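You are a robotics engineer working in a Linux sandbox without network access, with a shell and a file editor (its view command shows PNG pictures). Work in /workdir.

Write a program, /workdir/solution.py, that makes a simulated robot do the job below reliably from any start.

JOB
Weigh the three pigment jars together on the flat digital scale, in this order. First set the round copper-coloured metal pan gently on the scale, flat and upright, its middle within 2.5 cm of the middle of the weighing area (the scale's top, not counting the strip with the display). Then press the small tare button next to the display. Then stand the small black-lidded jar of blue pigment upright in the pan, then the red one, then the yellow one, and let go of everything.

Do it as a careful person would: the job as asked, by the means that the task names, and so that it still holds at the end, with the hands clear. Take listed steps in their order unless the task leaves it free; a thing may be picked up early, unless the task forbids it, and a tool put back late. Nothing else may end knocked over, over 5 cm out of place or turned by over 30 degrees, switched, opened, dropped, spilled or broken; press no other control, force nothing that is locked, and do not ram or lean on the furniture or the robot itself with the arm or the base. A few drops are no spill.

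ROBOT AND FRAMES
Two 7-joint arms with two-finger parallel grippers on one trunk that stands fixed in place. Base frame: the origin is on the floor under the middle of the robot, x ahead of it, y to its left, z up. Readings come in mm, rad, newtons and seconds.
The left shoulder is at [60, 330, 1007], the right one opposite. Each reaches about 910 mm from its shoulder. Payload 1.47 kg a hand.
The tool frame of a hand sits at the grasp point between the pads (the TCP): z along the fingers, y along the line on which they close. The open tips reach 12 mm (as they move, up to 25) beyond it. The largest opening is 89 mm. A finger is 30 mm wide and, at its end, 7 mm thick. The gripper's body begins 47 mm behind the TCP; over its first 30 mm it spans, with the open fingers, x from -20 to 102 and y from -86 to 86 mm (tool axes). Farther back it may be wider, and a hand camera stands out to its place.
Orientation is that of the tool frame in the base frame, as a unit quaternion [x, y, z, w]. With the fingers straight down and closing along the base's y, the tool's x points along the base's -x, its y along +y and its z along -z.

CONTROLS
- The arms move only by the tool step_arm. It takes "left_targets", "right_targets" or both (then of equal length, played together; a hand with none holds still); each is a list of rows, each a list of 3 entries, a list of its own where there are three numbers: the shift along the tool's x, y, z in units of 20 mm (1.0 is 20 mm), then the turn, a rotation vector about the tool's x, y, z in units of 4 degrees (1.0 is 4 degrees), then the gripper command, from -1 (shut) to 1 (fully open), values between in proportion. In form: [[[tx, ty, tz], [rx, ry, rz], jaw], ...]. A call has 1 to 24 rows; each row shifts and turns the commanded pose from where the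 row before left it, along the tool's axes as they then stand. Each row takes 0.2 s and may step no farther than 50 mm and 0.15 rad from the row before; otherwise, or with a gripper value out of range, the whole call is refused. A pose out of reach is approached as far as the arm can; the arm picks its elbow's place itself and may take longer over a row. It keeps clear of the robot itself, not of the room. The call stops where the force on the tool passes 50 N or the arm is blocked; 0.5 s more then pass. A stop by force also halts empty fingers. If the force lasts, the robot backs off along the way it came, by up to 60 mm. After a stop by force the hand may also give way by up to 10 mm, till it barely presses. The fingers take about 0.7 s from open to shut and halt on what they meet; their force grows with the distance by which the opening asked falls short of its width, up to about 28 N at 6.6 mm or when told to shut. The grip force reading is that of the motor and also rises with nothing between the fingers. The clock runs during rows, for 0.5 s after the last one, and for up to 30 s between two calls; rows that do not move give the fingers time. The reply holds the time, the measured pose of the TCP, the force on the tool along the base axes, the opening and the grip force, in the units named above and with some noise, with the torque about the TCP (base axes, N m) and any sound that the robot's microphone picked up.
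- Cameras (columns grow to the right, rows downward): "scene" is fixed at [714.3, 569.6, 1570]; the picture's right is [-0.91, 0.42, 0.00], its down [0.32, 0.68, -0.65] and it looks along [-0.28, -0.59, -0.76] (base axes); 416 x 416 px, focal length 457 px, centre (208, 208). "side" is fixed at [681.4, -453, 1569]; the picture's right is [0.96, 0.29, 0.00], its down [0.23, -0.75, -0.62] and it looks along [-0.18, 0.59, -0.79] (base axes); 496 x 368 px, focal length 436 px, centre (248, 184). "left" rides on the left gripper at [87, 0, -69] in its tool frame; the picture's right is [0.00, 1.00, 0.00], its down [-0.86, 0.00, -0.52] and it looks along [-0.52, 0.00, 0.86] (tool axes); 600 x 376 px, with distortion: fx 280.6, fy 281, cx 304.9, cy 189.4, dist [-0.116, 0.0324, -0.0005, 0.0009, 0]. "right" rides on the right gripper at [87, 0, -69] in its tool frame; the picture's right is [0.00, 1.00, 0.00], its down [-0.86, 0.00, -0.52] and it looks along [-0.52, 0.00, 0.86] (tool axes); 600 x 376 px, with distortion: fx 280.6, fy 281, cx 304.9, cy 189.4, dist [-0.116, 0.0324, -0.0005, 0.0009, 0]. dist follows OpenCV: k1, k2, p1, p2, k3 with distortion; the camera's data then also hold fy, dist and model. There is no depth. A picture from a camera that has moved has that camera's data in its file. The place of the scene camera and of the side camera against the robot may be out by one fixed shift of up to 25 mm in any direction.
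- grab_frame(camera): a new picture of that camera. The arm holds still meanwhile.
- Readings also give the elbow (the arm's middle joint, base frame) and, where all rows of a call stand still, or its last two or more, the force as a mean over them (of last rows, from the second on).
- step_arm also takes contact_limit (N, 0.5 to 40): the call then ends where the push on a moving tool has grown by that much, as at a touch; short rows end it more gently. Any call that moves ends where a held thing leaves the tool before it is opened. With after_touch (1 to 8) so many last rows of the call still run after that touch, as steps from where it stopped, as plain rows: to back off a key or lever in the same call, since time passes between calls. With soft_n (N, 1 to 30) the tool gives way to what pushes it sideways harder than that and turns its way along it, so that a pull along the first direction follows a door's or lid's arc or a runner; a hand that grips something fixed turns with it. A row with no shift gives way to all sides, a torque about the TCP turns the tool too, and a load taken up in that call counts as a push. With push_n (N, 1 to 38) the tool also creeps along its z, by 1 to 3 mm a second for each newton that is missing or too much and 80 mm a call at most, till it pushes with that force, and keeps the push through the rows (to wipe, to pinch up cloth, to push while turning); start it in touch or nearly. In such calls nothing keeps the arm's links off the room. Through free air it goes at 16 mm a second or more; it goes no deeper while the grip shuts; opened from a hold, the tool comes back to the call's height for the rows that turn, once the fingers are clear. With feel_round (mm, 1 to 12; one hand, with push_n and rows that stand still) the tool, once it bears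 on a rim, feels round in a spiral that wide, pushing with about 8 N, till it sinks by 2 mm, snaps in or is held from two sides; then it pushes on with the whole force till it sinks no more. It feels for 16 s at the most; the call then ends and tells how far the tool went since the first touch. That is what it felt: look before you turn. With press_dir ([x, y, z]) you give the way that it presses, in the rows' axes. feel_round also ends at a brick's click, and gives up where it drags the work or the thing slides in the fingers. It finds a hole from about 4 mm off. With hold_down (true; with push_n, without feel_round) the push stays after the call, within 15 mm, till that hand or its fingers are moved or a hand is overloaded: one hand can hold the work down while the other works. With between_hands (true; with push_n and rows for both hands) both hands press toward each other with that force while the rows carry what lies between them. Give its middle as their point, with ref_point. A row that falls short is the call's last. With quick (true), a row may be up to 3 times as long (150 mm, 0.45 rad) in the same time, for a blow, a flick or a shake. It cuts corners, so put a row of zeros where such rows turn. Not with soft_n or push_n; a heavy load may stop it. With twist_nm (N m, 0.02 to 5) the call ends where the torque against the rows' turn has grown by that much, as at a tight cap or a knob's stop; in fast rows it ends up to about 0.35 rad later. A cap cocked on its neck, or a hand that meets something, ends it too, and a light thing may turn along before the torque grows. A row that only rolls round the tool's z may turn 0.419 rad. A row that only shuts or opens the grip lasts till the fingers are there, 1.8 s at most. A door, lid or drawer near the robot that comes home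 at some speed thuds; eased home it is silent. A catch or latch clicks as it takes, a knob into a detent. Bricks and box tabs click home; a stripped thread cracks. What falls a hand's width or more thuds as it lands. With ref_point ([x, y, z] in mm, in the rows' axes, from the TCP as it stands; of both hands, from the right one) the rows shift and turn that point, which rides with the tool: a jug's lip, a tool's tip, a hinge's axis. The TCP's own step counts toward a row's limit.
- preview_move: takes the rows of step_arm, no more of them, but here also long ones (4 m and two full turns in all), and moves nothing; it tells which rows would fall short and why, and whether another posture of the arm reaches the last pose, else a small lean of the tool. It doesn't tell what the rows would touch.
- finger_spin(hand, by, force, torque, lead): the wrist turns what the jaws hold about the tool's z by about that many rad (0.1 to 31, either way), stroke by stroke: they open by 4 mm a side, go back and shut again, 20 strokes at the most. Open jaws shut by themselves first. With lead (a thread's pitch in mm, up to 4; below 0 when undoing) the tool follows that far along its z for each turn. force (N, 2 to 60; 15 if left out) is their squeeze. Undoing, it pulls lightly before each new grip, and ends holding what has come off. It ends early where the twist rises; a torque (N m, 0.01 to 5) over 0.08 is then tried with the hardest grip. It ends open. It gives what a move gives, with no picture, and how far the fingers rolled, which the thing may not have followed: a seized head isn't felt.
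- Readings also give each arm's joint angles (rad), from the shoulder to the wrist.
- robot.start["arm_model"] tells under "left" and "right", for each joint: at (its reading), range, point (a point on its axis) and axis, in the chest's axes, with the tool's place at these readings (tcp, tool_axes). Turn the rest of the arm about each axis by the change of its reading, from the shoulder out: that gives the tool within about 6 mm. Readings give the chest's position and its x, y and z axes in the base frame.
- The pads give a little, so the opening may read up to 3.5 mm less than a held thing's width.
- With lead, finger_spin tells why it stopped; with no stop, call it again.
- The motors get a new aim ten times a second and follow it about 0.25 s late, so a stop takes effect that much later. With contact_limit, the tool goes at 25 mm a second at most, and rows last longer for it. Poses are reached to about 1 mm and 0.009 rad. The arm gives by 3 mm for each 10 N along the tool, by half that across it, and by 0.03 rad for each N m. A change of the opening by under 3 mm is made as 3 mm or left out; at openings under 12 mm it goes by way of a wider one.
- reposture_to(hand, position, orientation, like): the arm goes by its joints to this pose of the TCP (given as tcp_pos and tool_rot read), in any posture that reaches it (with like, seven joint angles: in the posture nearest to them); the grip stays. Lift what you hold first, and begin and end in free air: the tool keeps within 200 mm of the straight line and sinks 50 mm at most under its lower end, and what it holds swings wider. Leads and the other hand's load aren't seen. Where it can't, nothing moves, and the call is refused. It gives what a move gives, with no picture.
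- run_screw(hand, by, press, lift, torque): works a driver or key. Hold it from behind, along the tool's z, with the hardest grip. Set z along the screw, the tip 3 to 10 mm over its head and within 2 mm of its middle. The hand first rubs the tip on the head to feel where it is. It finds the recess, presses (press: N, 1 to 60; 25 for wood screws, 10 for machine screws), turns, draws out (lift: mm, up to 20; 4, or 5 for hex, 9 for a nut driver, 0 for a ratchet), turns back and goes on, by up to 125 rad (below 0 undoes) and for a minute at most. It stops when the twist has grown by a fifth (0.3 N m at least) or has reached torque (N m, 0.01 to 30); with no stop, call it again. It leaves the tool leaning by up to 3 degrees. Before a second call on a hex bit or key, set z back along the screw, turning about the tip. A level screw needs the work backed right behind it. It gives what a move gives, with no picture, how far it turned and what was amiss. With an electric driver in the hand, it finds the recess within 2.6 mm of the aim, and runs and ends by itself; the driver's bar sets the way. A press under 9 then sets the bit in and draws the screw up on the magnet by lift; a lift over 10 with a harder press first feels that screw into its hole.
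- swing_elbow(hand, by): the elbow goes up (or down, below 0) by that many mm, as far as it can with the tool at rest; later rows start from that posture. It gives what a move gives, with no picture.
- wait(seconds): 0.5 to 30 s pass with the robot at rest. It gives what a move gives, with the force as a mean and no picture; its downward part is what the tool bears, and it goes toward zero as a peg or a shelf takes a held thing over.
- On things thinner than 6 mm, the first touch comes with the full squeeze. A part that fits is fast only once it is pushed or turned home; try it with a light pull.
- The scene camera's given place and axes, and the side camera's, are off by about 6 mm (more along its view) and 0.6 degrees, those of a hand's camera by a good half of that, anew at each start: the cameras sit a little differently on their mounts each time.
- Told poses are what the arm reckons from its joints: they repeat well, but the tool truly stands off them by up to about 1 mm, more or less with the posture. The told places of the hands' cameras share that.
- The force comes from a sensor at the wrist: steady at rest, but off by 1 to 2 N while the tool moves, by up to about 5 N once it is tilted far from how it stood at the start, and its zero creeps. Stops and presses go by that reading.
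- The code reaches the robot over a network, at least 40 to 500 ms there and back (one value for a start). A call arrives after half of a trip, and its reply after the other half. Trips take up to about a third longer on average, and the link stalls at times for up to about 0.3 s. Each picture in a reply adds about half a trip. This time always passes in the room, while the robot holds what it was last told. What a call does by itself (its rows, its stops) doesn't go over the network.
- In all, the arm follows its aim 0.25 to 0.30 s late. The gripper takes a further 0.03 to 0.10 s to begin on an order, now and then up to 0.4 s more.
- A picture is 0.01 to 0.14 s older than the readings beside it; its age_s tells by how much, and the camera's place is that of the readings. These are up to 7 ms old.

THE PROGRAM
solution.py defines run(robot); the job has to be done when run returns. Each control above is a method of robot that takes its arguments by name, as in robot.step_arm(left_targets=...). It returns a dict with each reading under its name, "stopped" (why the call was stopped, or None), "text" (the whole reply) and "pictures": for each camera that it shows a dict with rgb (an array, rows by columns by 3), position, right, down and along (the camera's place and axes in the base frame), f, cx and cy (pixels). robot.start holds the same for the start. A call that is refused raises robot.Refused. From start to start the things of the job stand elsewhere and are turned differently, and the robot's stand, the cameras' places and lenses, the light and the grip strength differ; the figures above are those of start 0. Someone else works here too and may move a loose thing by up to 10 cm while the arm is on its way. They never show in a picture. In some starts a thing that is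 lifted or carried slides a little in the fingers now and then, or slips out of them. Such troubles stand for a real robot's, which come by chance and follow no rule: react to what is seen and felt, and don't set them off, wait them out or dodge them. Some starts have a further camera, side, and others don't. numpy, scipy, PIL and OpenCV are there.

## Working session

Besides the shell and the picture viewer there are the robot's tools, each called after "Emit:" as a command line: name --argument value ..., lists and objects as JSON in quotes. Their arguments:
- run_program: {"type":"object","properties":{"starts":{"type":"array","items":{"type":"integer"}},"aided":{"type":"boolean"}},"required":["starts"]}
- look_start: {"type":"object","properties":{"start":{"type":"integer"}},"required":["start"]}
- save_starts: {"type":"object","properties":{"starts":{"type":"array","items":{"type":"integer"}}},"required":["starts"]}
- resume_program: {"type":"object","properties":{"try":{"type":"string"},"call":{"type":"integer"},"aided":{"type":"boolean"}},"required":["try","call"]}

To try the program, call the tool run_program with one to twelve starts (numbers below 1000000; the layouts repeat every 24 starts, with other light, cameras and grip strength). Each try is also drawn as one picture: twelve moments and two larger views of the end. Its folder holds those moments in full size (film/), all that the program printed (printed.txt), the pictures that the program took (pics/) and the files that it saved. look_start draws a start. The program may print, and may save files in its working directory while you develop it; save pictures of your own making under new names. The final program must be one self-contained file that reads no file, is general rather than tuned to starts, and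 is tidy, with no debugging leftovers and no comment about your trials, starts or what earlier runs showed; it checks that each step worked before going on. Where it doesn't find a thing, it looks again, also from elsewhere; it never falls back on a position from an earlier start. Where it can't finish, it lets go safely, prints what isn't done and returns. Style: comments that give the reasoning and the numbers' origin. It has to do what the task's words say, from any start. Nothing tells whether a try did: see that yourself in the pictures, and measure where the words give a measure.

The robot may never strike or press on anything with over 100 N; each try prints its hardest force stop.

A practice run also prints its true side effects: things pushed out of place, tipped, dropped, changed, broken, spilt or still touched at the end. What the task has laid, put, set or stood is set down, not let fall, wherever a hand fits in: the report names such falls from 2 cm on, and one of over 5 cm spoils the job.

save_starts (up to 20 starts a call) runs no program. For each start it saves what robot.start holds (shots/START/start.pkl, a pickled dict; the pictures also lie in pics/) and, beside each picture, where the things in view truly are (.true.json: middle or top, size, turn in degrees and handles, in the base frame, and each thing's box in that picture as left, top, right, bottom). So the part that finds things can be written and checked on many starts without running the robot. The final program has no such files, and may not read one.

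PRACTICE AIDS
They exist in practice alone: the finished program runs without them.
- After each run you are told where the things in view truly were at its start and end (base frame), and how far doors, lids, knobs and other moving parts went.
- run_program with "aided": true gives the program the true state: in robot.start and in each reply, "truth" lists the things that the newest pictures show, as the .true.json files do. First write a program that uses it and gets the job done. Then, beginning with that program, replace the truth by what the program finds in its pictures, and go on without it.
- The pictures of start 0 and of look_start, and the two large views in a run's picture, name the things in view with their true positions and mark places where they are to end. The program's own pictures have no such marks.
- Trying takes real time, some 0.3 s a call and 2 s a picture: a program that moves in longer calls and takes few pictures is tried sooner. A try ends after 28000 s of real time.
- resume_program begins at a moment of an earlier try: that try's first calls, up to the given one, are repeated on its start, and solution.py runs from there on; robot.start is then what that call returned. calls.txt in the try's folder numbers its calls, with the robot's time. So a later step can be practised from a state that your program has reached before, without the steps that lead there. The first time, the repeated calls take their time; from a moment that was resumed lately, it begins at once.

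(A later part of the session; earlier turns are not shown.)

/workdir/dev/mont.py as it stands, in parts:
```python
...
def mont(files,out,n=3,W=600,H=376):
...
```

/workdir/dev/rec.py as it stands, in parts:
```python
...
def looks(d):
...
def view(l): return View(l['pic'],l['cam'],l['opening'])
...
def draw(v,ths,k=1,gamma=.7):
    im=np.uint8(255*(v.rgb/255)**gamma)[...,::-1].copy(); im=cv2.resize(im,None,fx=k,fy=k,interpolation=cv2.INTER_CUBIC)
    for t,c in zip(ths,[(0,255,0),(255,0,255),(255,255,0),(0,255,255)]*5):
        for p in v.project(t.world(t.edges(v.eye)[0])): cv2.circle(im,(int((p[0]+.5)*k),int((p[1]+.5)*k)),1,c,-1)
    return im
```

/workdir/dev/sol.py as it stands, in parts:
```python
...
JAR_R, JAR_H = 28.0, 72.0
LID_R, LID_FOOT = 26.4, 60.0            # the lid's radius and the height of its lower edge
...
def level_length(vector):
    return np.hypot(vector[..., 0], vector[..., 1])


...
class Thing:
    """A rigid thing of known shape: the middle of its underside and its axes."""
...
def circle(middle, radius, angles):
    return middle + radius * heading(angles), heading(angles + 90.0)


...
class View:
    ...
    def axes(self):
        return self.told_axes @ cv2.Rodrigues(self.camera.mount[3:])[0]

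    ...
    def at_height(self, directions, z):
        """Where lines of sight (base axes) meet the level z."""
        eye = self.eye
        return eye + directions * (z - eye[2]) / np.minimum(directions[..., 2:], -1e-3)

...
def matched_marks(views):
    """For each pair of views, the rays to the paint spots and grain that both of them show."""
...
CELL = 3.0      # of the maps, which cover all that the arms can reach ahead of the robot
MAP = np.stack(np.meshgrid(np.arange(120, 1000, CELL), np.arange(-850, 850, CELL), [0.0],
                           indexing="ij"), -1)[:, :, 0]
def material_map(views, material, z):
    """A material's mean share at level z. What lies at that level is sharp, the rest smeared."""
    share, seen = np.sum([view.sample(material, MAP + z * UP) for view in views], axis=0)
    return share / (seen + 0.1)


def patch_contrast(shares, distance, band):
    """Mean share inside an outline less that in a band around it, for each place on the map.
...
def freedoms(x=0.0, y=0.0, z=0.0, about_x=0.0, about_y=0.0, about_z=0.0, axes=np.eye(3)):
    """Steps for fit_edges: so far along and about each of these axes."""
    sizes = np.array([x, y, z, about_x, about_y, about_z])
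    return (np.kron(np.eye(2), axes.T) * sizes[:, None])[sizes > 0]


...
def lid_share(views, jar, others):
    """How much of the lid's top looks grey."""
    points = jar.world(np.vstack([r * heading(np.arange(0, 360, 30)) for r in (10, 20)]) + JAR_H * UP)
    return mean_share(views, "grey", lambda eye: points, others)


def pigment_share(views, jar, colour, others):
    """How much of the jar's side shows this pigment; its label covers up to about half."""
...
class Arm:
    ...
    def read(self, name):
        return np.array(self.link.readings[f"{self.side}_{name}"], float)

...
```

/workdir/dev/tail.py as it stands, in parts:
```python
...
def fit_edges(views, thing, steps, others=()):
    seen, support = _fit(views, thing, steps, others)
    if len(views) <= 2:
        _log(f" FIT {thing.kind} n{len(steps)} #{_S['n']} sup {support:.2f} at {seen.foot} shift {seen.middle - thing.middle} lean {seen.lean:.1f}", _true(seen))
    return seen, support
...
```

```bash
cd /workdir/dev; cat parts/5_job.py; cat tail.py rec.py show.py build.py t4.py
```

```text
# ---------------------------------------------------------------------------------------
# The job
# ---------------------------------------------------------------------------------------
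# Poses of the left hand (mirrored for the right) from which its camera covers the table.
# They are above shoulder height, clear of all that stands there, and differ in yaw, tilt
# and height as the calibration needs. The last is where an idle hand waits.
STATIONS = np.array([[600, 150, 1090, 0, 0, 0], [680, 170, 1120, 0, 30, 0], [400, 200, 1150, 0, 30, 0],
                     [480, 230, 1140, 80, 20, 0], [430, 470, 1150, 70, 10, 0]], float)
LEAVING = (10.0, 2.0)   # a pace at which the fingers rise straight
TRIES = 14              # for each step; the survey after a mishap counts as one

Step = namedtuple("Step", "name is_done do")


def grips(arm, kind):
    """Whether the opening is that of a jar's glass or lid, or of the pan's wall (5 mm, more if pried)."""
    return 2 < arm.opening < 20 if kind == "pan" else abs(arm.opening - 2 * LID_R) < 7


def check_grip(arm):
    if not grips(arm, arm.held.kind):
        raise Trouble(f"the {called(arm.held.kind)} has slipped out")


class Job:
    def __init__(self, robot):
        link = Link(robot)
        self.arms = [Arm(link, side) for side in ("left", "right")]
        self.views = [arm.view(robot.start) for arm in self.arms]
        self.bench = None
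        self.surveys = 0
        self.fresh = False      # whether the bench can be trusted to be as last seen
        self.origin = None      # the thing in the hand, as it was before it was taken
        self.set_down = set()   # what a hand has set down and not taken again
        self.tared = self.inspected = False

    # Getting about, and looking

    def station(self, arm, number):
        """Later surveys look from other places, past whatever hid a thing before."""
        pose = STATIONS[number].copy()
        if self.surveys and number != -1:
            x, y, _ = heading(137.5 * self.surveys)     # the golden angle never repeats
            pose += [35 * x, 60 * y, 0, 20 * x, 0, 0]
        return pose * [1, arm.outward, 1, arm.outward, 1, 1]

    def travel(self, arm, goal):
        pace = STEADY if arm.held else BRISK
        arm.go(best_way(self.bench, arm, goal, pace), pace)

    def park(self, but=None):
        for arm in self.arms:
            rest = self.station(arm, -1)
            if arm is but or np.linalg.norm(arm.pose - rest) < 20:
                continue
            if self.fresh:
                self.travel(arm, rest)
            else:
                arm.go([arm.aloft(STATIONS[:, 2].min()), rest], BRISK)

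    def survey(self):
        self.park()
        views, self.views = self.views, []
        for arm in self.arms:
            if arm.jaw < 1:
                arm.set_opening(WIDE_OPEN)
            for number in (*range(len(STATIONS) - 1), -1):
                arm.go([self.station(arm, number)], BRISK)
                views.append(arm.look())
        self.surveys += 1
        self.bench = self.bench or Bench(calibrate(views))
        self.bench.take_stock(views)
        self.fresh = True

    def look_down(self, arm, place, side):
        """A picture of a place near the pan, from the robot's side and from the left or right."""
        pose = np.r_[0, 0, 0, 90 * side, 15, 0]
        pose[:3] = place + [-45, 70 * side, 260] - tool_axes(pose) @ CAMERA_PLACE
        self.travel(arm, pose)
        return arm.look()

    def confirm(self, view, kind, limit, load=None):
        """Find a thing in this picture, within limit of where it was; return its shift."""
        thing = self.bench[kind]
        others = self.bench.all_but(kind, "scale") + ([load] if load else [])
        steps = freedoms(4, 4, about_z=4 * (kind == "scale" or thing.lean >= FLAT))
        seen, support = fit_edges([view], thing, steps, others)
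        # Over half of the edges show of a thing in place, a quarter or so by chance.
        if support < 0.45 or np.linalg.norm(seen.middle - thing.middle) > limit:
            raise Trouble(f"the {called(kind)} is not where it was expected")
        self.bench.note(seen)
        return seen.middle - thing.middle

    # Taking things and setting them down

    def take(self, arm, kind, grasp):
        """Grip a thing and lift it. It may be moved meanwhile, so it is looked at twice on the way."""
        self.park(but=arm)
        arm.set_opening(jaw_room(self.bench, kind, self.bench[kind].middle))
        self.travel(arm, raised(grasp, HOVER))
        grasp = grasp + np.r_[self.confirm(arm.look(), kind, 10), 0, 0, 0]
        arm.go([raised(grasp, arm.pose[2] - grasp[2]), grasp], SLOW, contact_limit=8)
        self.confirm(arm.look(), kind, 7)
        unloaded = arm.steady_force()
        arm.set_opening(0)
        if not grips(arm, kind):
            raise Trouble(f"the fingers shut to {arm.opening:.0f} mm on the {called(kind)}")
        for jar in self.bench.jars_in_pan() if kind == "pan" else []:
            del self.bench.things[jar.kind]     # they ride along and have to be found again
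        self.origin = self.bench.things.pop(kind)
        self.set_down.discard(kind)
        self.inspected = False
        arm.held = into_tool(self.origin, arm.pose)
        if kind in JARS:        # the fingers have centred it
            arm.held.foot[1] -= arm.held.middle[1]
        arm.go([raised(arm.pose, LIFT)], SLOW)
        if unloaded - arm.steady_force() < 0.9:     # half a jar's weight
            raise Trouble(f"the {called(kind)} did not come up with the hand")
        check_grip(arm)

    def see_pan_in_hand(self, arm):
        """Its wall has facets, so it shifts in the pinch; it can also slide, swivel and sag there."""
        pose = arm.pose
        pan, (x, y, z) = out_of_tool(arm.held, pose), tool_axes(pose).T
        steps = ([np.r_[shift, 0, 0, 0] for shift in (4 * x, 2 * z)]
                 + [np.r_[np.cross(np.radians(turn), pan.middle - pose[:3]), turn] for turn in (x, y)])
        seen, support = fit_edges([arm.look()], pan, np.array(steps))
        if support > 0.7:
            arm.held = into_tool(seen, pose)

    def put(self, arm, spot, lying):
        """Carry the load over the spot, lower it by touch, let go and look at it."""
        kind = arm.held.kind
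        cost, _, landing = best_landing(self.bench, arm, arm.held, [spot], lying, arm.pose[3])
        if cost >= FORBIDDEN:
            raise Trouble(f"the {called(kind)} cannot be set down as it is held")
        self.travel(arm, raised(landing, LIFT))
        check_grip(arm)
        if kind == "pan":
            self.see_pan_in_hand(arm)
        elif self.bench.over_pan(spot):
            spot = spot + self.confirm(arm.look(), "pan", 8, out_of_tool(arm.held, arm.pose))
        landing = landing_pose(arm.held, spot, landing[3], lying)
        arm.go([raised(landing, arm.pose[2] - landing[2])], SLOW)
        # A touch higher up than a slide explains is on the pan's rim or another jar.
        if not self.lower(arm, landing) or arm.pose[2] - landing[2] > SLIDE + 3:
            raise Trouble(f"the {called(kind)} did not meet the ground where it should")
        yaw = bearing(out_of_tool(arm.held, arm.pose).axes[:, 2])
        self.bench.note(lying_jar(kind, spot, yaw) if lying else Thing(kind, spot))
        self.set_down.add(kind)
        arm.set_opening(jaw_room(self.bench, kind, spot))
        arm.held = None
        arm.go([raised(landing, HOVER)], LEAVING)
        self.confirm(arm.look(), kind, 20)

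    def lower(self, arm, landing):
        """Down until the ground bears more than the load's weight; the last 10 mm very gently."""
        touch = 12.0 if arm.held.kind == "pan" else 4.0     # they weigh 8.8 and 1.9 N
        touched = (arm.drive([raised(landing, 10)], SLOW, contact_limit=touch)
                   or arm.drive([raised(landing, -22)], CREEP, contact_limit=touch))
        check_grip(arm)
        return touched

    def advance(self, kind, spots):
        """Make the next move that brings a thing to one of the spots."""
        move = next_move(self.bench, self.arms, self.bench[kind], spots)
        if move is NO_MOVE:
            raise Trouble(f"no hand can take the {called(kind)} where it has to go")
        self.take(move.arm, kind, move.grasp)
        self.put(move.arm, move.spot, move.lying)

    def let_go(self):
        """After a mishap: what is still held goes back where it came from, and the hands open."""
        for arm in self.arms:
            if arm.held and grips(arm, arm.held.kind):
                self.put_back(arm)
            arm.held = None
            if arm.jaw == -1 and arm.opening > 1:
                arm.set_opening(min(max(arm.opening + 14, 40), WIDE_OPEN))

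    def put_back(self, arm):
        spot = np.r_[self.origin.middle[:2], self.bench.ground(self.origin.middle)]
        try:
            if level_length(out_of_tool(arm.held, arm.pose).middle - spot) > 30:
                # Things may have moved, so pass above all of them: a jar in the pan is highest.
                arm.go([arm.aloft(self.bench.table + SCALE_H + PAN_FLOOR + JAR_H + JAR_GRIP + SLIDE)], STEADY)
            self.put(arm, spot, self.origin.lean > 45)
        except Trouble as trouble:
            print(f"While putting it back: {trouble}.")
            if arm.held and grips(arm, arm.held.kind):      # then it is set down where it is
                arm.drive([np.r_[arm.pose[:2], self.bench.table + JAR_R, arm.pose[3:]]], SLOW, contact_limit=8)

    # The steps

    def pan_is_set(self):
        """The job allows 25 mm; with the pan still empty it is worth doing better."""
        if "pan" not in self.set_down or len(self.bench.only("pan", "scale")) < 2:
            return False
        off = self.bench["pan"].foot - self.bench["scale"].world(WEIGHING_MIDDLE)
        return self.bench["pan"].lean < FLAT and np.linalg.norm(off) < (22 if self.tared else 15)

    def set_pan(self):
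        self.advance("pan", [self.bench["scale"].world(WEIGHING_MIDDLE)])

    def tare(self):
        arm = nearest(self.arms, self.bench["scale"].world(BUTTON))
        self.park(but=arm)
        if self.display_digits(arm) == 1:
            print("The display shows one digit already.")
        if not self.pan_is_set():
            return
        button = self.bench["scale"].world(BUTTON)
        # The shut tips are 30 mm wide; 5 mm off the button's middle they miss the weighing area.
        aim = button + 5 * heading(bearing(button - self.bench["pan"].foot)) + tip_reach(0) * UP
        cost, _, press = best_pose(self.bench, arm, [np.r_[aim, yaw, 0, 0] for yaw in YAWS], 0, ["scale"])
        if cost >= FORBIDDEN:
            raise Trouble("the hand has no room at the tare button")
        arm.set_opening(0)
        self.travel(arm, raised(press, HOVER))
        arm.go([raised(press, 7)], SLOW, contact_limit=8)
        if not arm.drive([raised(press, -7)], CREEP, contact_limit=5):
            raise Trouble("the fingers did not meet the tare button")
        arm.step([[[0, 0, 0], [0, 0, 0], arm.jaw]] * 4, push_n=8)      # enough for its whole travel
        arm.go([raised(press, HOVER + 10)], LEAVING)
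        if self.display_digits(arm) != 1:
            raise Trouble("the display did not go to 0 g")
        self.tared = True

    def display_digits(self, arm):
        """Look at the pan, the scale and its display, from the other side too if that glares."""
        arm.set_opening(WIDE_OPEN)
        for side in (-arm.outward, arm.outward):
            view = self.look_down(arm, self.bench["scale"].world(DISPLAY), side)
            self.confirm(view, "pan", 8)
            self.confirm(view, "scale", 8)
            width = text_width(view, self.bench["scale"])
            if width:
                return round((width - 18) / 10.5)       # "0 g" is 28.5 mm wide, "900 g" 49 mm
        raise Trouble("the display cannot be read")

    def jar_is_stood(self, colour):
        return colour in self.set_down and any(jar.kind == colour and jar.lean < FLAT
                                               for jar in self.bench.jars_in_pan())

    def stand_jar(self, colour):
        middle = self.bench["pan"].foot + PAN_FLOOR * UP
        near, far = sorted(self.arms, key=lambda arm: level_length(middle - arm.shoulder))
        others = [jar for jar in self.bench.jars_in_pan() if jar.kind != colour]
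        # Straight ahead of its arm a far spot can be reached by tilting, so one is put there.
        spots = jar_spots(middle, [jar.middle for jar in others], near.facing(middle))
        if not spots:       # a jar has been knocked into the middle: it is moved aside first
            inmost = min(others, key=lambda jar: level_length(jar.middle - middle))
            self.set_down.discard(inmost.kind)
            raise Trouble(f"the {called(inmost.kind)} leaves no room in the pan")
        # The spot that the farther arm reaches best is kept for a jar that needs it.
        self.advance(colour, sorted(spots, key=lambda spot: -level_length(spot - far.shoulder)))

    def inspect(self):
        arm = nearest(self.arms, self.bench["pan"].foot)
        self.park(but=arm)
        arm.set_opening(WIDE_OPEN)
        view = self.look_down(arm, self.bench["pan"].world(PAN_H * UP), arm.outward * (-1) ** self.surveys)
        for kind in ("scale", "pan", *JARS):
            self.confirm(view, kind, 8)
        self.inspected = True

    def undone(self):
        steps = [Step("setting the pan on the scale", self.pan_is_set, self.set_pan),
                 Step("taring the scale", lambda: self.tared, self.tare),
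                 *[Step(f"standing the {colour} jar in the pan", partial(self.jar_is_stood, colour),
                        partial(self.stand_jar, colour)) for colour in JARS],
                 Step("checking the result", lambda: self.inspected, self.inspect)]
        return [step for step in steps if not step.is_done()]

    def work(self):
        """Always do the first step that is not done; after any mishap, survey the table again."""
        tries = Counter()
        while (steps := self.undone()) and tries[steps[0].name] < TRIES:
            tries[steps[0].name] += 1
            try:
                if self.fresh:
                    steps[0].do()
                else:
                    self.let_go()
                    self.survey()
            except Trouble as trouble:
                print(f"While {steps[0].name}: {trouble}.")
                self.fresh = False
        try:
            self.let_go()
            self.park()
        except Trouble as trouble:
            print(f"While clearing the hands: {trouble}.")


def run(robot):
    job = Job(robot)
    job.work()
    undone = [step.name for step in job.undone()]
    print(f"Not done: {'; '.join(undone)}." if undone else "All done.")


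# ===== development log (not part of the final program) =====
import time as _time, pickle as _pickle, traceback as _tb
np.set_printoptions(suppress=True, precision=1, linewidth=200)
_S = {"truth": {}, "n": 0, "f": None, "t0": _time.process_time()}
def _log(*a):
    if _S["f"] is None: _S["f"] = open("log.txt", "w")
    print(*a, file=_S["f"], flush=True)
def _true(thing):
    name = {"pan": "warmer pan", "scale": "kitchen scale", "tin": "brush tin", "bowl": "mixing bowl"}.get(thing.kind, "pigment jar")
    c = _S["truth"].get(name)
    if not c or thing.kind == "brush": return ""
    c = min(c, key=lambda t: np.linalg.norm(np.array(t["centre"]) - thing.middle))
    return f"err {thing.middle - np.array(c['centre'])} tilt {c.get('tilt')}"
_call = Link.call
def _logged_call(self, control, **a):
    r = _call(self, control, **a); _S["n"] += 1
    T = {}
    for t in r.get("truth") or []:
        if "centre" in t: T.setdefault(t["name"], []).append(t)
    if control == "grab_frame":
        arm = [x for x in _S["job"].arms if x.side == a["camera"]][0]
        _S.setdefault("looks", []).append(dict(n=_S["n"], side=arm.side, pose=arm.pose, opening=arm.opening, truth=r.get("truth"), held=arm.held and (arm.held.kind, arm.held.foot, arm.held.axes)))
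        _pickle.dump(_S["looks"], open("looks.pkl", "wb"))
        for name, ts in T.items():
            for t in ts:
                old = _S["truth"].get(name, [])
                if old and min(np.linalg.norm(np.subtract(t["centre"], o["centre"])) for o in old) > 12 and not any(x.held for x in _S["job"].arms) and name not in ("paint tube",):
                    _log("  TRUTH", name, t["centre"], t.get("tilt"))
            _S["truth"][name] = ts + ([o for o in _S["truth"].get(name, []) if min(np.linalg.norm(np.subtract(t["centre"], o["centre"])) for t in ts) > 40][:3 - len(ts)] if name in ("pigment jar", "flat brush") else [])
        return r
    side = _S["side"] = next((k[:-8] for k in a if k.endswith("_targets")), a.get("hand", _S.get("side", "right")))
    g = lambda k: np.array(r[f"{side}_{k}"])
    arm = [x for x in _S["job"].arms if x.side == side][0]
    if arm.held:
        name = "warmer pan" if arm.held.kind == "pan" else "pigment jar"
        load = out_of_tool(arm.held, arm.pose)
        if T.get(name):
            t = min(T[name], key=lambda t: np.linalg.norm(t["centre"] - load.middle)); d = t["centre"] - load.middle
            key = (np.round(d @ tool_axes(arm.pose)), t["tilt"])
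            old = _S.get("key", (np.zeros(3), 0))
            if np.abs(key[0] - old[0]).max() > 2 or abs(key[1] - old[1]) > 3: _log("  HELD off(tool)", *key); _S["key"] = key
    else: _S["key"] = (np.zeros(3), 0)
    for t in T.get("kitchen scale tare button", []):
        if a.get("push_n"): _log("  BUTTON", t["now"], g("contact_force"))
    extra = [l for l in r["text"].splitlines() if "sound" in l.lower()]
    _log(f"  #{_S['n']} t{r['t']:.0f} {control[:4]} {side[0]} n{len(a.get(side + '_targets', []))} {a.get('contact_limit', '')} {arm.pose} F{g('contact_force')} T{(g('torque') * 100).round()} gap {g('finger_gap')} q{g('joint angles')}", (r["stopped"] or "")[:150], *extra)
    return r
Link.call = _logged_call
_fit = fit_edges
def fit_edges(views, thing, steps, others=()):
    seen, support = _fit(views, thing, steps, others)
    if len(views) <= 2:
        _log(f" FIT {thing.kind} n{len(steps)} #{_S['n']} sup {support:.2f} at {seen.foot} shift {seen.middle - thing.middle} lean {seen.lean:.1f}", _true(seen))
    return seen, support
_bw = best_way
def best_way(bench, arm, goal, pace):
    w = _bw(bench, arm, goal, pace); st, li = arm.rehearse(w[None]); _S["elbow"] = li[0, -1, 2]
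    _log(f" WAY n{len(w)} strain {st.max():.2f} armroom {bench.room(li).min() - ARM_RADIUS:.0f} zmax {w[:, 2].max():.0f}"); return w
_travel = Job.travel
def _logged_travel(self, arm, goal):
    _travel(self, arm, goal); _log(f" ELBOW err {np.linalg.norm(arm.read('elbow') - _S['elbow']):.0f} z {arm.read('elbow')[2]:.0f} dz {arm.read('elbow')[2] - _S['elbow'][2]:.0f}")
Job.travel = _logged_travel
_tw = text_width
def text_width(view, scale):
    w = _tw(view, scale); _log(" TEXT", w); return w
_bm = next_move
def next_move(*a, **k):
    m = _bm(*a, **k); _log(f" MOVE {a[2].kind} cost {m.cost:.2f} {m.arm and m.arm.side} grasp {m.grasp} spot {m.spot} {'lying' if m.lying else ''}"); return m
_ts = Bench.take_stock
def _take_stock(self, views, *a):
    try: _ts(self, views, *a)
    finally:
        _log(f" STOCK #{_S['n']} table {self.table:.1f} brushes {sum(t.kind == 'brush' for t in self.clutter)}")
        for t in self.all_but():
            if t.kind != "brush": _log(f"   {t.kind} {t.foot} lean {t.lean:.0f}", _true(t))
        _pickle.dump({"table": self.table, **{x.side: (x.camera.mount, x.camera.gain) for x in _S["job"].arms}}, open("cal.pkl", "wb"))
Bench.take_stock = _take_stock
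def _trouble(self, *a):
    Exception.__init__(self, *a); _log(" TROUBLE", *a)
Trouble.__init__ = _trouble
_init = Job.__init__
def _job_init(self, robot):
    _S["job"] = self; _init(self, robot)
Job.__init__ = _job_init
_run = run
def run(robot):
    try: _run(robot)
    except Exception:
        _log(_tb.format_exc()); raise
    finally: _log(f"cpu {_time.process_time() - _S['t0']:.0f}")
import sys,time,pickle,glob; sys.path.insert(0,'/workdir/dev')
from common import runpics,things
from mont import mont
from sol import *
np.set_printoptions(suppress=True,precision=1,linewidth=200)
def looks(d):
    L=pickle.load(open(d+'/looks.pkl','rb')); cal=pickle.load(open(d+'/cal.pkl','rb')); C={}
    for s in('left','right'):
        C[s]=Camera(); C[s].mount,C[s].gain=cal[s]
    P=[p for p in runpics(d) if not p['name'].startswith('000')]
    P.sort(key=lambda p:int(p['name'].split('_')[0]))
    assert len(P)==len(L),(len(P),len(L))
    for l,p in zip(L,P): l['pic']=p; l['cam']=C[l['side']]
    return {l['n']:l for l in L},cal['table']
def view(l): return View(l['pic'],l['cam'],l['opening'])
def true(l,name): return [t for t in l['truth'] or [] if t['name']==name and 'centre' in t]
def truejar(l,near):
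    t=min(true(l,'pigment jar'),key=lambda t:np.linalg.norm(t['centre']-near)); return Thing('red',np.array(t['centre'])-36*UP),t
def draw(v,ths,k=1,gamma=.7):
    im=np.uint8(255*(v.rgb/255)**gamma)[...,::-1].copy(); im=cv2.resize(im,None,fx=k,fy=k,interpolation=cv2.INTER_CUBIC)
    for t,c in zip(ths,[(0,255,0),(255,0,255),(255,255,0),(0,255,255)]*5):
        for p in v.project(t.world(t.edges(v.eye)[0])): cv2.circle(im,(int((p[0]+.5)*k),int((p[1]+.5)*k)),1,c,-1)
    return im
import sys,re,glob
pat=sys.argv[2] if len(sys.argv)>2 else 'TROUBLE|HELD|MOVE|cpu|sound|Error'
for d in sorted(glob.glob('/workdir/runs/'+sys.argv[1])):
    print('==',d.split('/')[-1])
    for l in open(d+'/log.txt'):
        if re.search(pat,l):
            l=re.sub(r' +',' ',l.rstrip()); l=re.sub(r'stopped in row (\d+) \(\w+ hand\): the force on the tool changed.*',r'touch\1',l); l=re.sub(r' T\[.*?\]','',l)
            print(l[:int(sys.argv[3]) if len(sys.argv)>3 else 200])
import sys,glob
s='\n\n\n'.join(open(f).read().strip('\n') for f in sorted(glob.glob('/workdir/dev/parts/*.py')))+'\n'
open('/workdir/dev/sol.py','w').write(s)
if 'final' not in sys.argv: s+=open('/workdir/dev/tail.py').read()
for x in sys.argv[1:]:
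    if x.endswith('.py'): s+=open(x).read()
open('/workdir/solution.py','w').write(s)
compile(s,'solution.py','exec'); print(len(s.splitlines()),'lines')
# offline planning test on all layouts with true places
import sys,time; sys.path.insert(0,'/workdir/dev')
from common import *
from sol import *
np.set_printoptions(suppress=True,precision=0,linewidth=200)
class R: pass
for s in map(int,sys.argv[1:]):
    r=R(); r.start=load(s); J=Job(r); T=things(s); B=J.bench=Bench(780.); t=time.time()
    f=lambda k:[*T[k][:2],780]
    B.note(Thing('scale',T['area']-WEIGHING_MIDDLE))
    for k in('pan',)+JARS: B.note(Thing(k,f(k)))
    tin=Thing('tin',f('tin')); B.clutter=[tin,Thing('bowl',f('bowl'))]+[Thing('brush',tin.world(39*heading(y)+125*UP),turned(y,30)) for y in(-80.,-70.,-60.)]
    B.wood=np.float32((MAP[...,0]>T['area'][0]-480)&(MAP[...,0]<T['area'][0]+170)&(MAP[...,1]<T['area'][1]+455))
    def adv(kind,spots):
        m=next_move(B,J.arms,B[kind],spots)
        if m is NO_MOVE: print(' NONE',kind,end=''); raise Trouble
        l=best_landing(B,m.arm,into_tool(m.thing,m.grasp),[m.spot],m.lying,m.grasp[3])
        print(f' {kind[0]}{"" if m.spot[2]>790 else "(relay %s)"%m.spot[:2]} {m.arm.side[0].upper()} {m.cost:.1f} y{m.grasp[3]:.0f}>{l[2][3]:.0f} t{m.grasp[4]:.0f}',end=' |')
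        B.note(Thing(kind,m.spot)); J.set_down.add(kind)
    J.advance=adv; print(s,end=''); J.tared=J.inspected=True
    try:
        for _ in range(9):
            if J.undone(): J.undone()[0].do()
    except Trouble: pass
    print(round(time.time()-t))
```

```bash
cd /workdir/dev; python3 show.py '010_start14' 'TROUBLE|TRUTH|STOCK|^   |MOVE' 160 | head -60; ls ../runs/010_start14; cat mont.py; cat common.py
```

```text
== 010_start14
 STOCK #24 table 779.0 brushes 3
 tin [392.6 205.6 779. ] lean 0 err [-0.4 0.6 -0.5] tilt 0
 bowl [ 495. -421. 779.] lean 0 err [ 2. -1. -1.5] tilt 0
 scale [ 693.5 -149.5 779. ] lean 0 err [ 0.5 0.5 -1. ] tilt 0
 pan [ 336.4 -174.6 779. ] lean 0 err [-0.6 0.4 -1. ] tilt 0
 yellow [577.8 238. 779. ] lean 0 err [-0.2 2. -1. ] tilt 0
 blue [315.9 89.2 779. ] lean 0 err [-0.1 1.2 -1. ] tilt 0
 red [695.2 20.5 779. ] lean 0 err [ 0.2 1.5 -1. ] tilt 0
 MOVE pan cost 0.51 right grasp [ 391. -239.7 821. 40. 0. 8. ] spot [ 711.5 -149.5 797. ]
 TRUTH warmer pan [714.0, -148.0, 828.0] 0
 MOVE blue cost 1.34 right grasp [315.9 89.2 829. 90. 10. 0. ] spot [ 706.4 -189.3 803. ]
 TRUTH pigment jar [287.0, 42.0, 816.0] 0
 TROUBLE the blue jar is not where it was expected
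 STOCK #81 table 779.0 brushes 6
 tin [392.6 205.5 779. ] lean 0 err [-0.4 0.5 -0.5] tilt 0
 bowl [ 495. -421. 779.] lean 0 err [ 2. -1. -1.5] tilt 0
 scale [ 693.4 -149.2 779. ] lean 0 err [ 0.4 0.8 -1. ] tilt 0
 pan [ 714.9 -148. 797. ] lean 0 err [ 0.9 -0. -1. ] tilt 0
 red [695.5 20.3 779. ] lean 0 err [ 0.5 1.3 -1. ] tilt 0
 yellow [577.9 237.9 779. ] lean 0 err [-0.1 1.9 -1. ] tilt 0
 TROUBLE the blue jar is not to be seen
 STOCK #101 table 779.0 brushes 7
 tin [392.3 205.7 779. ] lean 0 err [-0.7 0.7 -0.5] tilt 0
 bowl [ 495. -418. 779.] lean 0 err [ 2. 2. -1.5] tilt 0
 scale [ 693.4 -148.8 779. ] lean 0 err [ 0.4 1.2 -1. ] tilt 0
 pan [ 714.6 -147.4 797. ] lean 0 err [ 0.6 0.6 -1. ] tilt 0
 yellow [577.8 238. 779. ] lean 0 err [-0.2 2. -1. ] tilt 0
 red [695.2 20.9 779. ] lean 0 err [ 0.2 1.9 -1. ] tilt 0
 TROUBLE the blue jar is not to be seen
 STOCK #121 table 779.0 brushes 8
 tin [392.1 205.1 779. ] lean 0 err [-0.9 0.1 -0.5] tilt 0
 bowl [ 495. -421. 779.] lean 0 err [ 2. -1. -1.5] tilt 0
 scale [ 693.1 -149.5 779. ] lean 0 err [ 0.1 0.5 -1. ] tilt 0
 pan [ 715. -147.9 797. ] lean 0 err [ 1. 0.1 -1. ] tilt 0
 red [695.3 20.6 779. ] lean 0 err [ 0.3 1.6 -1. ] tilt 0
 yellow [578.4 237.9 779. ] lean 0 err [ 0.4 1.9 -1. ] tilt 0
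 TROUBLE the blue jar is not to be seen
 STOCK #141 table 779.0 brushes 7
 tin [392.6 205.6 779. ] lean 0 err [-0.4 0.6 -0.5] tilt 0
 bowl [ 495. -421. 779.] lean 0 err [ 2. -1. -1.5] tilt 0
 scale [ 693.3 -149.1 779. ] lean 0 err [ 0.3 0.9 -1. ] tilt 0
 pan [ 714.6 -147.4 797. ] lean 0 err [ 0.6 0.6 -1. ] tilt 0
 yellow [578.1 238. 779. ] lean 0 err [ 0.1 2. -1. ] tilt 0
 red [695.5 20.5 779. ] lean 0 err [ 0.5 1.5 -1. ] tilt 0
 TROUBLE the blue jar is not to be seen
 STOCK #161 table 779.0 brushes 3
 tin [392.1 205.7 779. ] lean 0 err [-0.9 0.7 -0.5] tilt 0
 bowl [ 495. -421. 779.] lean 0 err [ 2. -1. -1.5] tilt 0
 scale [ 693.3 -149.2 779. ] lean 0 err [ 0.3 0.8 -1. ] tilt 0
 pan [ 714.9 -147.7 797. ] lean 0 err [ 0.9 0.3 -1. ] tilt 0
 yellow [577.7 238.2 779. ] lean 0 err [-0.3 2.2 -1. ] tilt 0
 red [695.4 20.5 779. ] lean 0 err [ 0.4 1.5 -1. ] tilt 0
 TROUBLE the blue jar is not to be seen
 STOCK #181 table 779.0 brushes 7
 tin [392.6 205.2 779. ] lean 0 err [-0.4 0.2 -0.5] tilt 0
 bowl [ 495. -421. 779.] lean 0 err [ 2. -1. -1.5] tilt 0
 scale [ 693.4 -149.5 779. ] lean 0 err [ 0.4 0.5 -1. ] tilt 0
 pan [ 715. -148.1 797. ] lean 0 err [ 1. -0.1 -1. ] tilt 0
 yellow [577.7 237.8 779. ] lean 0 err [-0.3 1.8 -1. ] tilt 0
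cal.pkl
calls.txt
film
film.png
log.txt
looks.pkl
pics
printed.txt
solution.py
import sys,cv2,numpy as np,os
def mont(files,out,n=3,W=600,H=376):
    ims=[]
    for f in files:
        im=cv2.imread(f) if isinstance(f,str) else f
        k=min(W/im.shape[1],H/im.shape[0]); im=cv2.resize(im,None,fx=k,fy=k,interpolation=cv2.INTER_AREA if k<1 else cv2.INTER_CUBIC)[:H,:W]
        c=np.zeros((H,W,3),np.uint8); c[:im.shape[0],:im.shape[1]]=im
        if isinstance(f,str): cv2.putText(c,os.path.basename(f)[:-4],(4,14),0,0.5,(0,255,0),1)
        ims.append(c)
    while len(ims)%n: ims.append(np.zeros((H,W,3),np.uint8))
    cv2.imwrite(out,np.vstack([np.hstack(ims[i:i+n]) for i in range(0,len(ims),n)]))
if __name__=='__main__':
    n=int(sys.argv[2]);W=int(sys.argv[3]); mont(sys.argv[4:],sys.argv[1],n,W,int(W*376/600))
import pickle, json, glob, numpy as np
def load(s):
    st=pickle.load(open(f'/workdir/shots/{s}/start.pkl','rb'))
    return st
def truth(s):
    out={}
    for f in glob.glob(f'/workdir/shots/{s}/pics/*.true.json'):
        for t in json.load(open(f))['things']:
            k=(t['name'],tuple(t.get('centre',t.get('top'))))
            out[k]=t
    return list(out.values())
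import cv2, os
def runpics(d,cams=('left','right')):
    out=[]
    for f in sorted(glob.glob(f'{d}/pics/*.png')):
        n,c=os.path.basename(f)[:-4].split('_')[:2]
        if c not in cams: continue
        p=json.load(open(f[:-4]+'.json'))
        p={k:(np.array(v) if isinstance(v,list) else v) for k,v in p.items()}
        p['rgb']=cv2.imread(f)[...,::-1].copy(); p['name']=os.path.basename(f)[:-4]; p['cam']=c
        out.append(p)
    return out
def things(s):
    T=truth(s%24)+(truth(s%24+24) if s%24<16 else [])
    g=lambda n,k='centre':[np.array(t[k]) for t in T if t['name']==n and k in t]
    jars=None
    for ss in (s%24,s%24+24):
      for f in glob.glob(f'/workdir/shots/{ss}/pics/*.true.json'):
        j=[np.array(t['centre']) for t in json.load(open(f))['things'] if t['name']=='pigment jar']
        if len(j)==3: jars=j
    return dict(pan=g('warmer pan')[0],area=g('kitchen scale pan','top')[0],tin=g('brush tin')[0],bowl=g('mixing bowl')[0],blue=jars[0],red=jars[1],yellow=jars[2])
```

```bash
cd /workdir/dev; cat > t8.py <<'E'
from rec import *
L,table=looks('/workdir/runs/010_start14')
ns=[n for n in L if 61<n<=81]; print(ns)
V=[view(L[n]) for n in ns]
jar=Thing('blue',[287,42,779])
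mont([draw(v,[jar]) for v in V],'a.png',4,480,301)
g=material_map(V,'grey',table+JAR_H)
sc=patch_contrast(g,lambda p: level_length(p)-LID_R,12)
i,j=int((287-120)/3),int((42+850)/3); print(sc[i,j], g[i,j])
b=material_map(V,'blue',table+15)
cv2.imwrite('b.png',np.vstack([np.uint8(255*np.clip(x,0,1))[::-1,::-1] for x in(g,b,material_map(V,'wood',table))]))
print(fit_edges(V,jar,freedoms(4,4,1))[1], lid_share(V,jar,[]), pigment_share(V,jar,'blue',[]))
E
python3 t8.py
```

```text
[63, 65, 67, 69, 71, 73, 75, 77, 79, 81]
0.2854558 0.9756098
0.8979121 0.982143 0.16135566
```

View /workdir/dev/a.png

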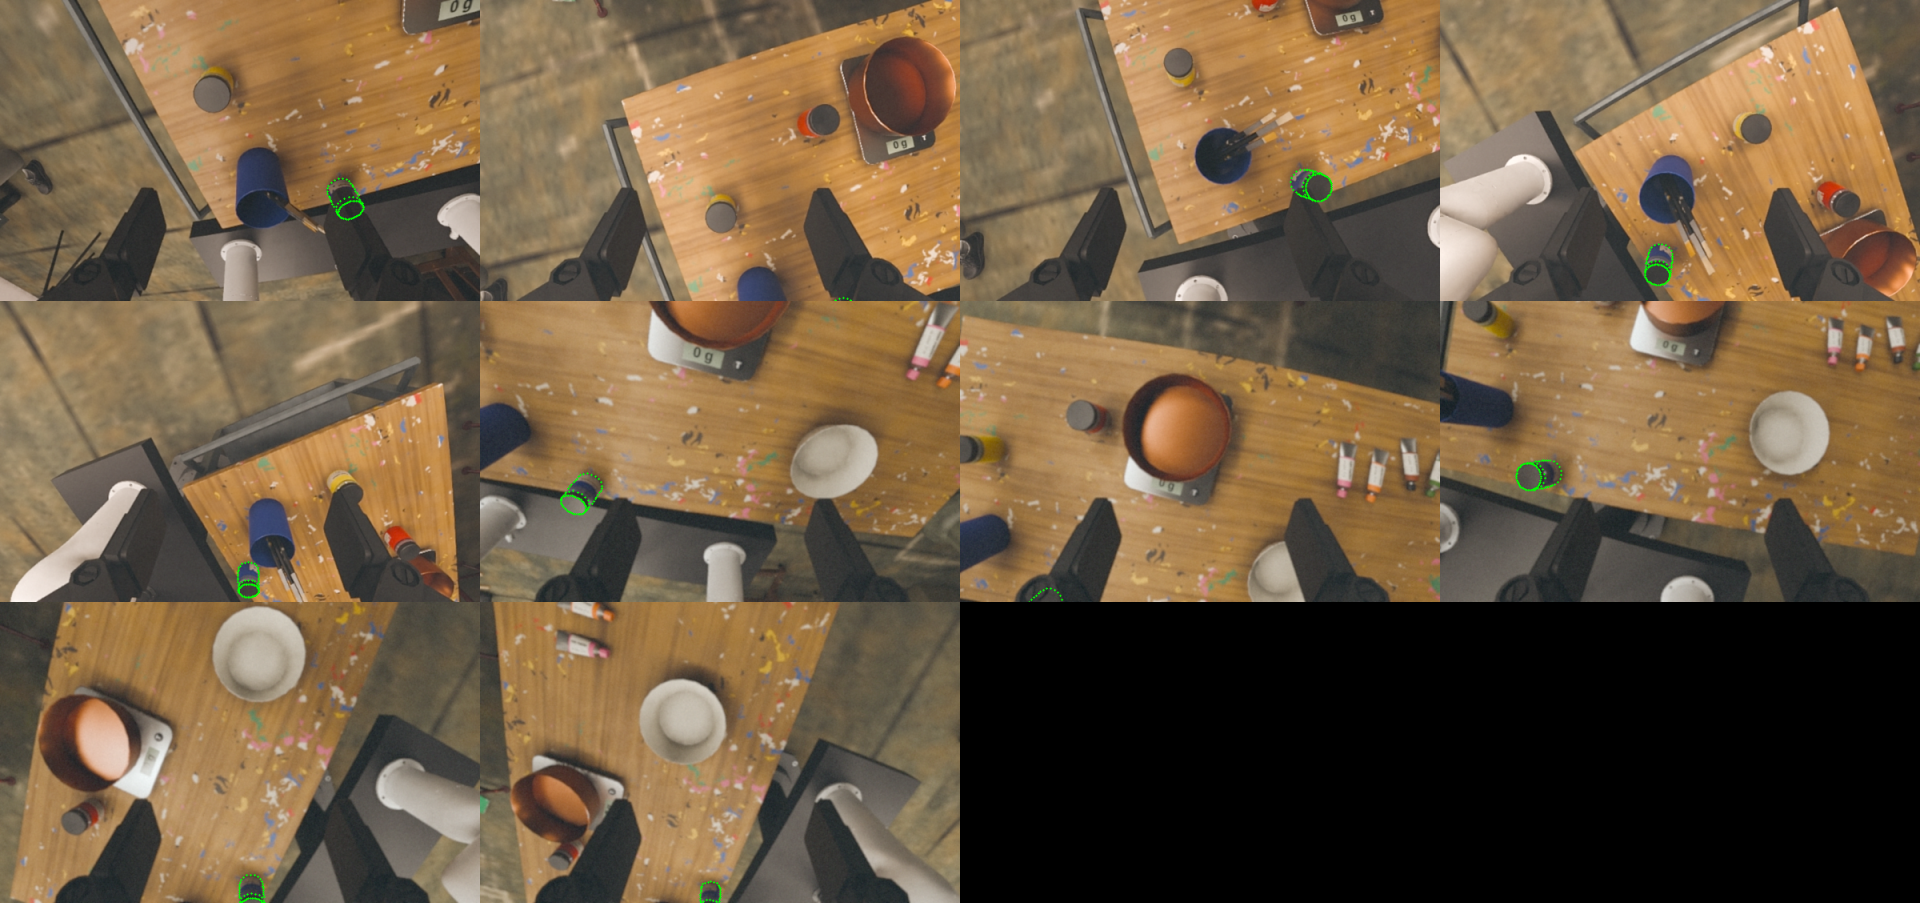

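View /workdir/dev/b.png

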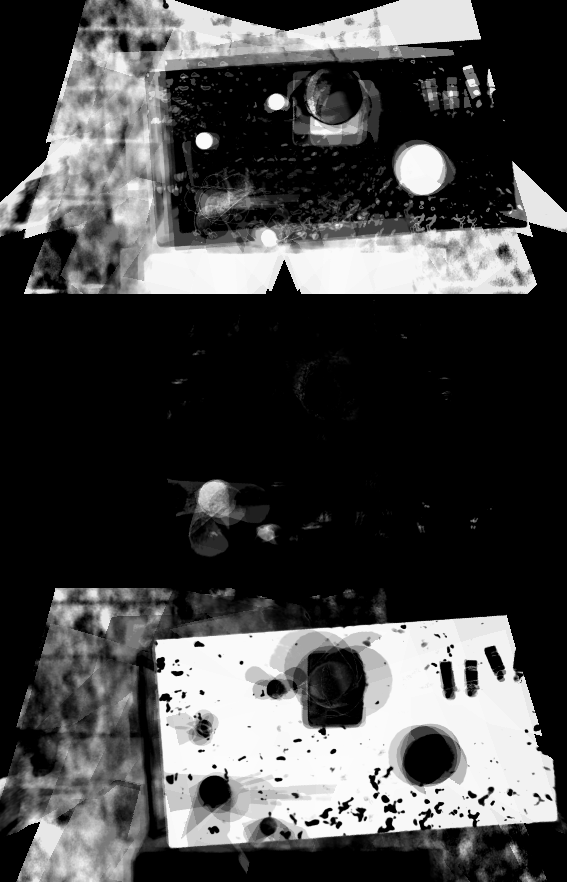

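```bash
cd /workdir/dev; cat > surv.py <<'E'
from rec import *
import re
def surveys(d):
    L,table=looks(d)
    ends=[int(m.group(1)) for m in re.finditer(r'STOCK #(\d+)',open(d+'/log.txt').read())]
    for e in ends:
        ns=[n for n in L if n<=e][-10:]
        T={}
        for n in ns:
            for t in L[n]['truth'] or []:
                if 'centre' in t: T[(t['name'],tuple(np.round(np.array(t['centre'])/4)))]=t
        yield e,[view(L[n]) for n in ns],table,list(T.values())
E
cat > t8.py <<'E'
from surv import *
import sol
ims=[]
for d in sorted(glob.glob('/workdir/runs/0[01][890]_*')):
  try: S=list(surveys(d))
  except Exception as e: print(d,e); continue
  e,V,table,T=S[0]
  pairs=matched_marks(V)
  a,b=np.hstack([[one.at_height(r@one.axes.T,table),o.at_height(r2@o.axes.T,table)] for one,r,o,r2 in pairs])
  marks=a[level_length(a-b)<2.5]
  w=material_map(V,'wood',table); im=cv2.cvtColor(np.uint8(255*w),cv2.COLOR_GRAY2BGR)
  px=np.int32((marks-MAP[0,0])[:,1::-1]/CELL)
  for p in px: cv2.circle(im,tuple(map(int,p)),1,(0,0,255),-1)
  cv2.polylines(im,[cv2.convexHull(px)],True,(0,255,0))
  im=im[::-1,::-1].copy(); cv2.putText(im,d[-11:],(4,14),0,.5,(0,255,0)); ims.append(im)
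mont(ims,'a.png',4,480,250)
E
python3 t8.py
```

```text
(no output)
```

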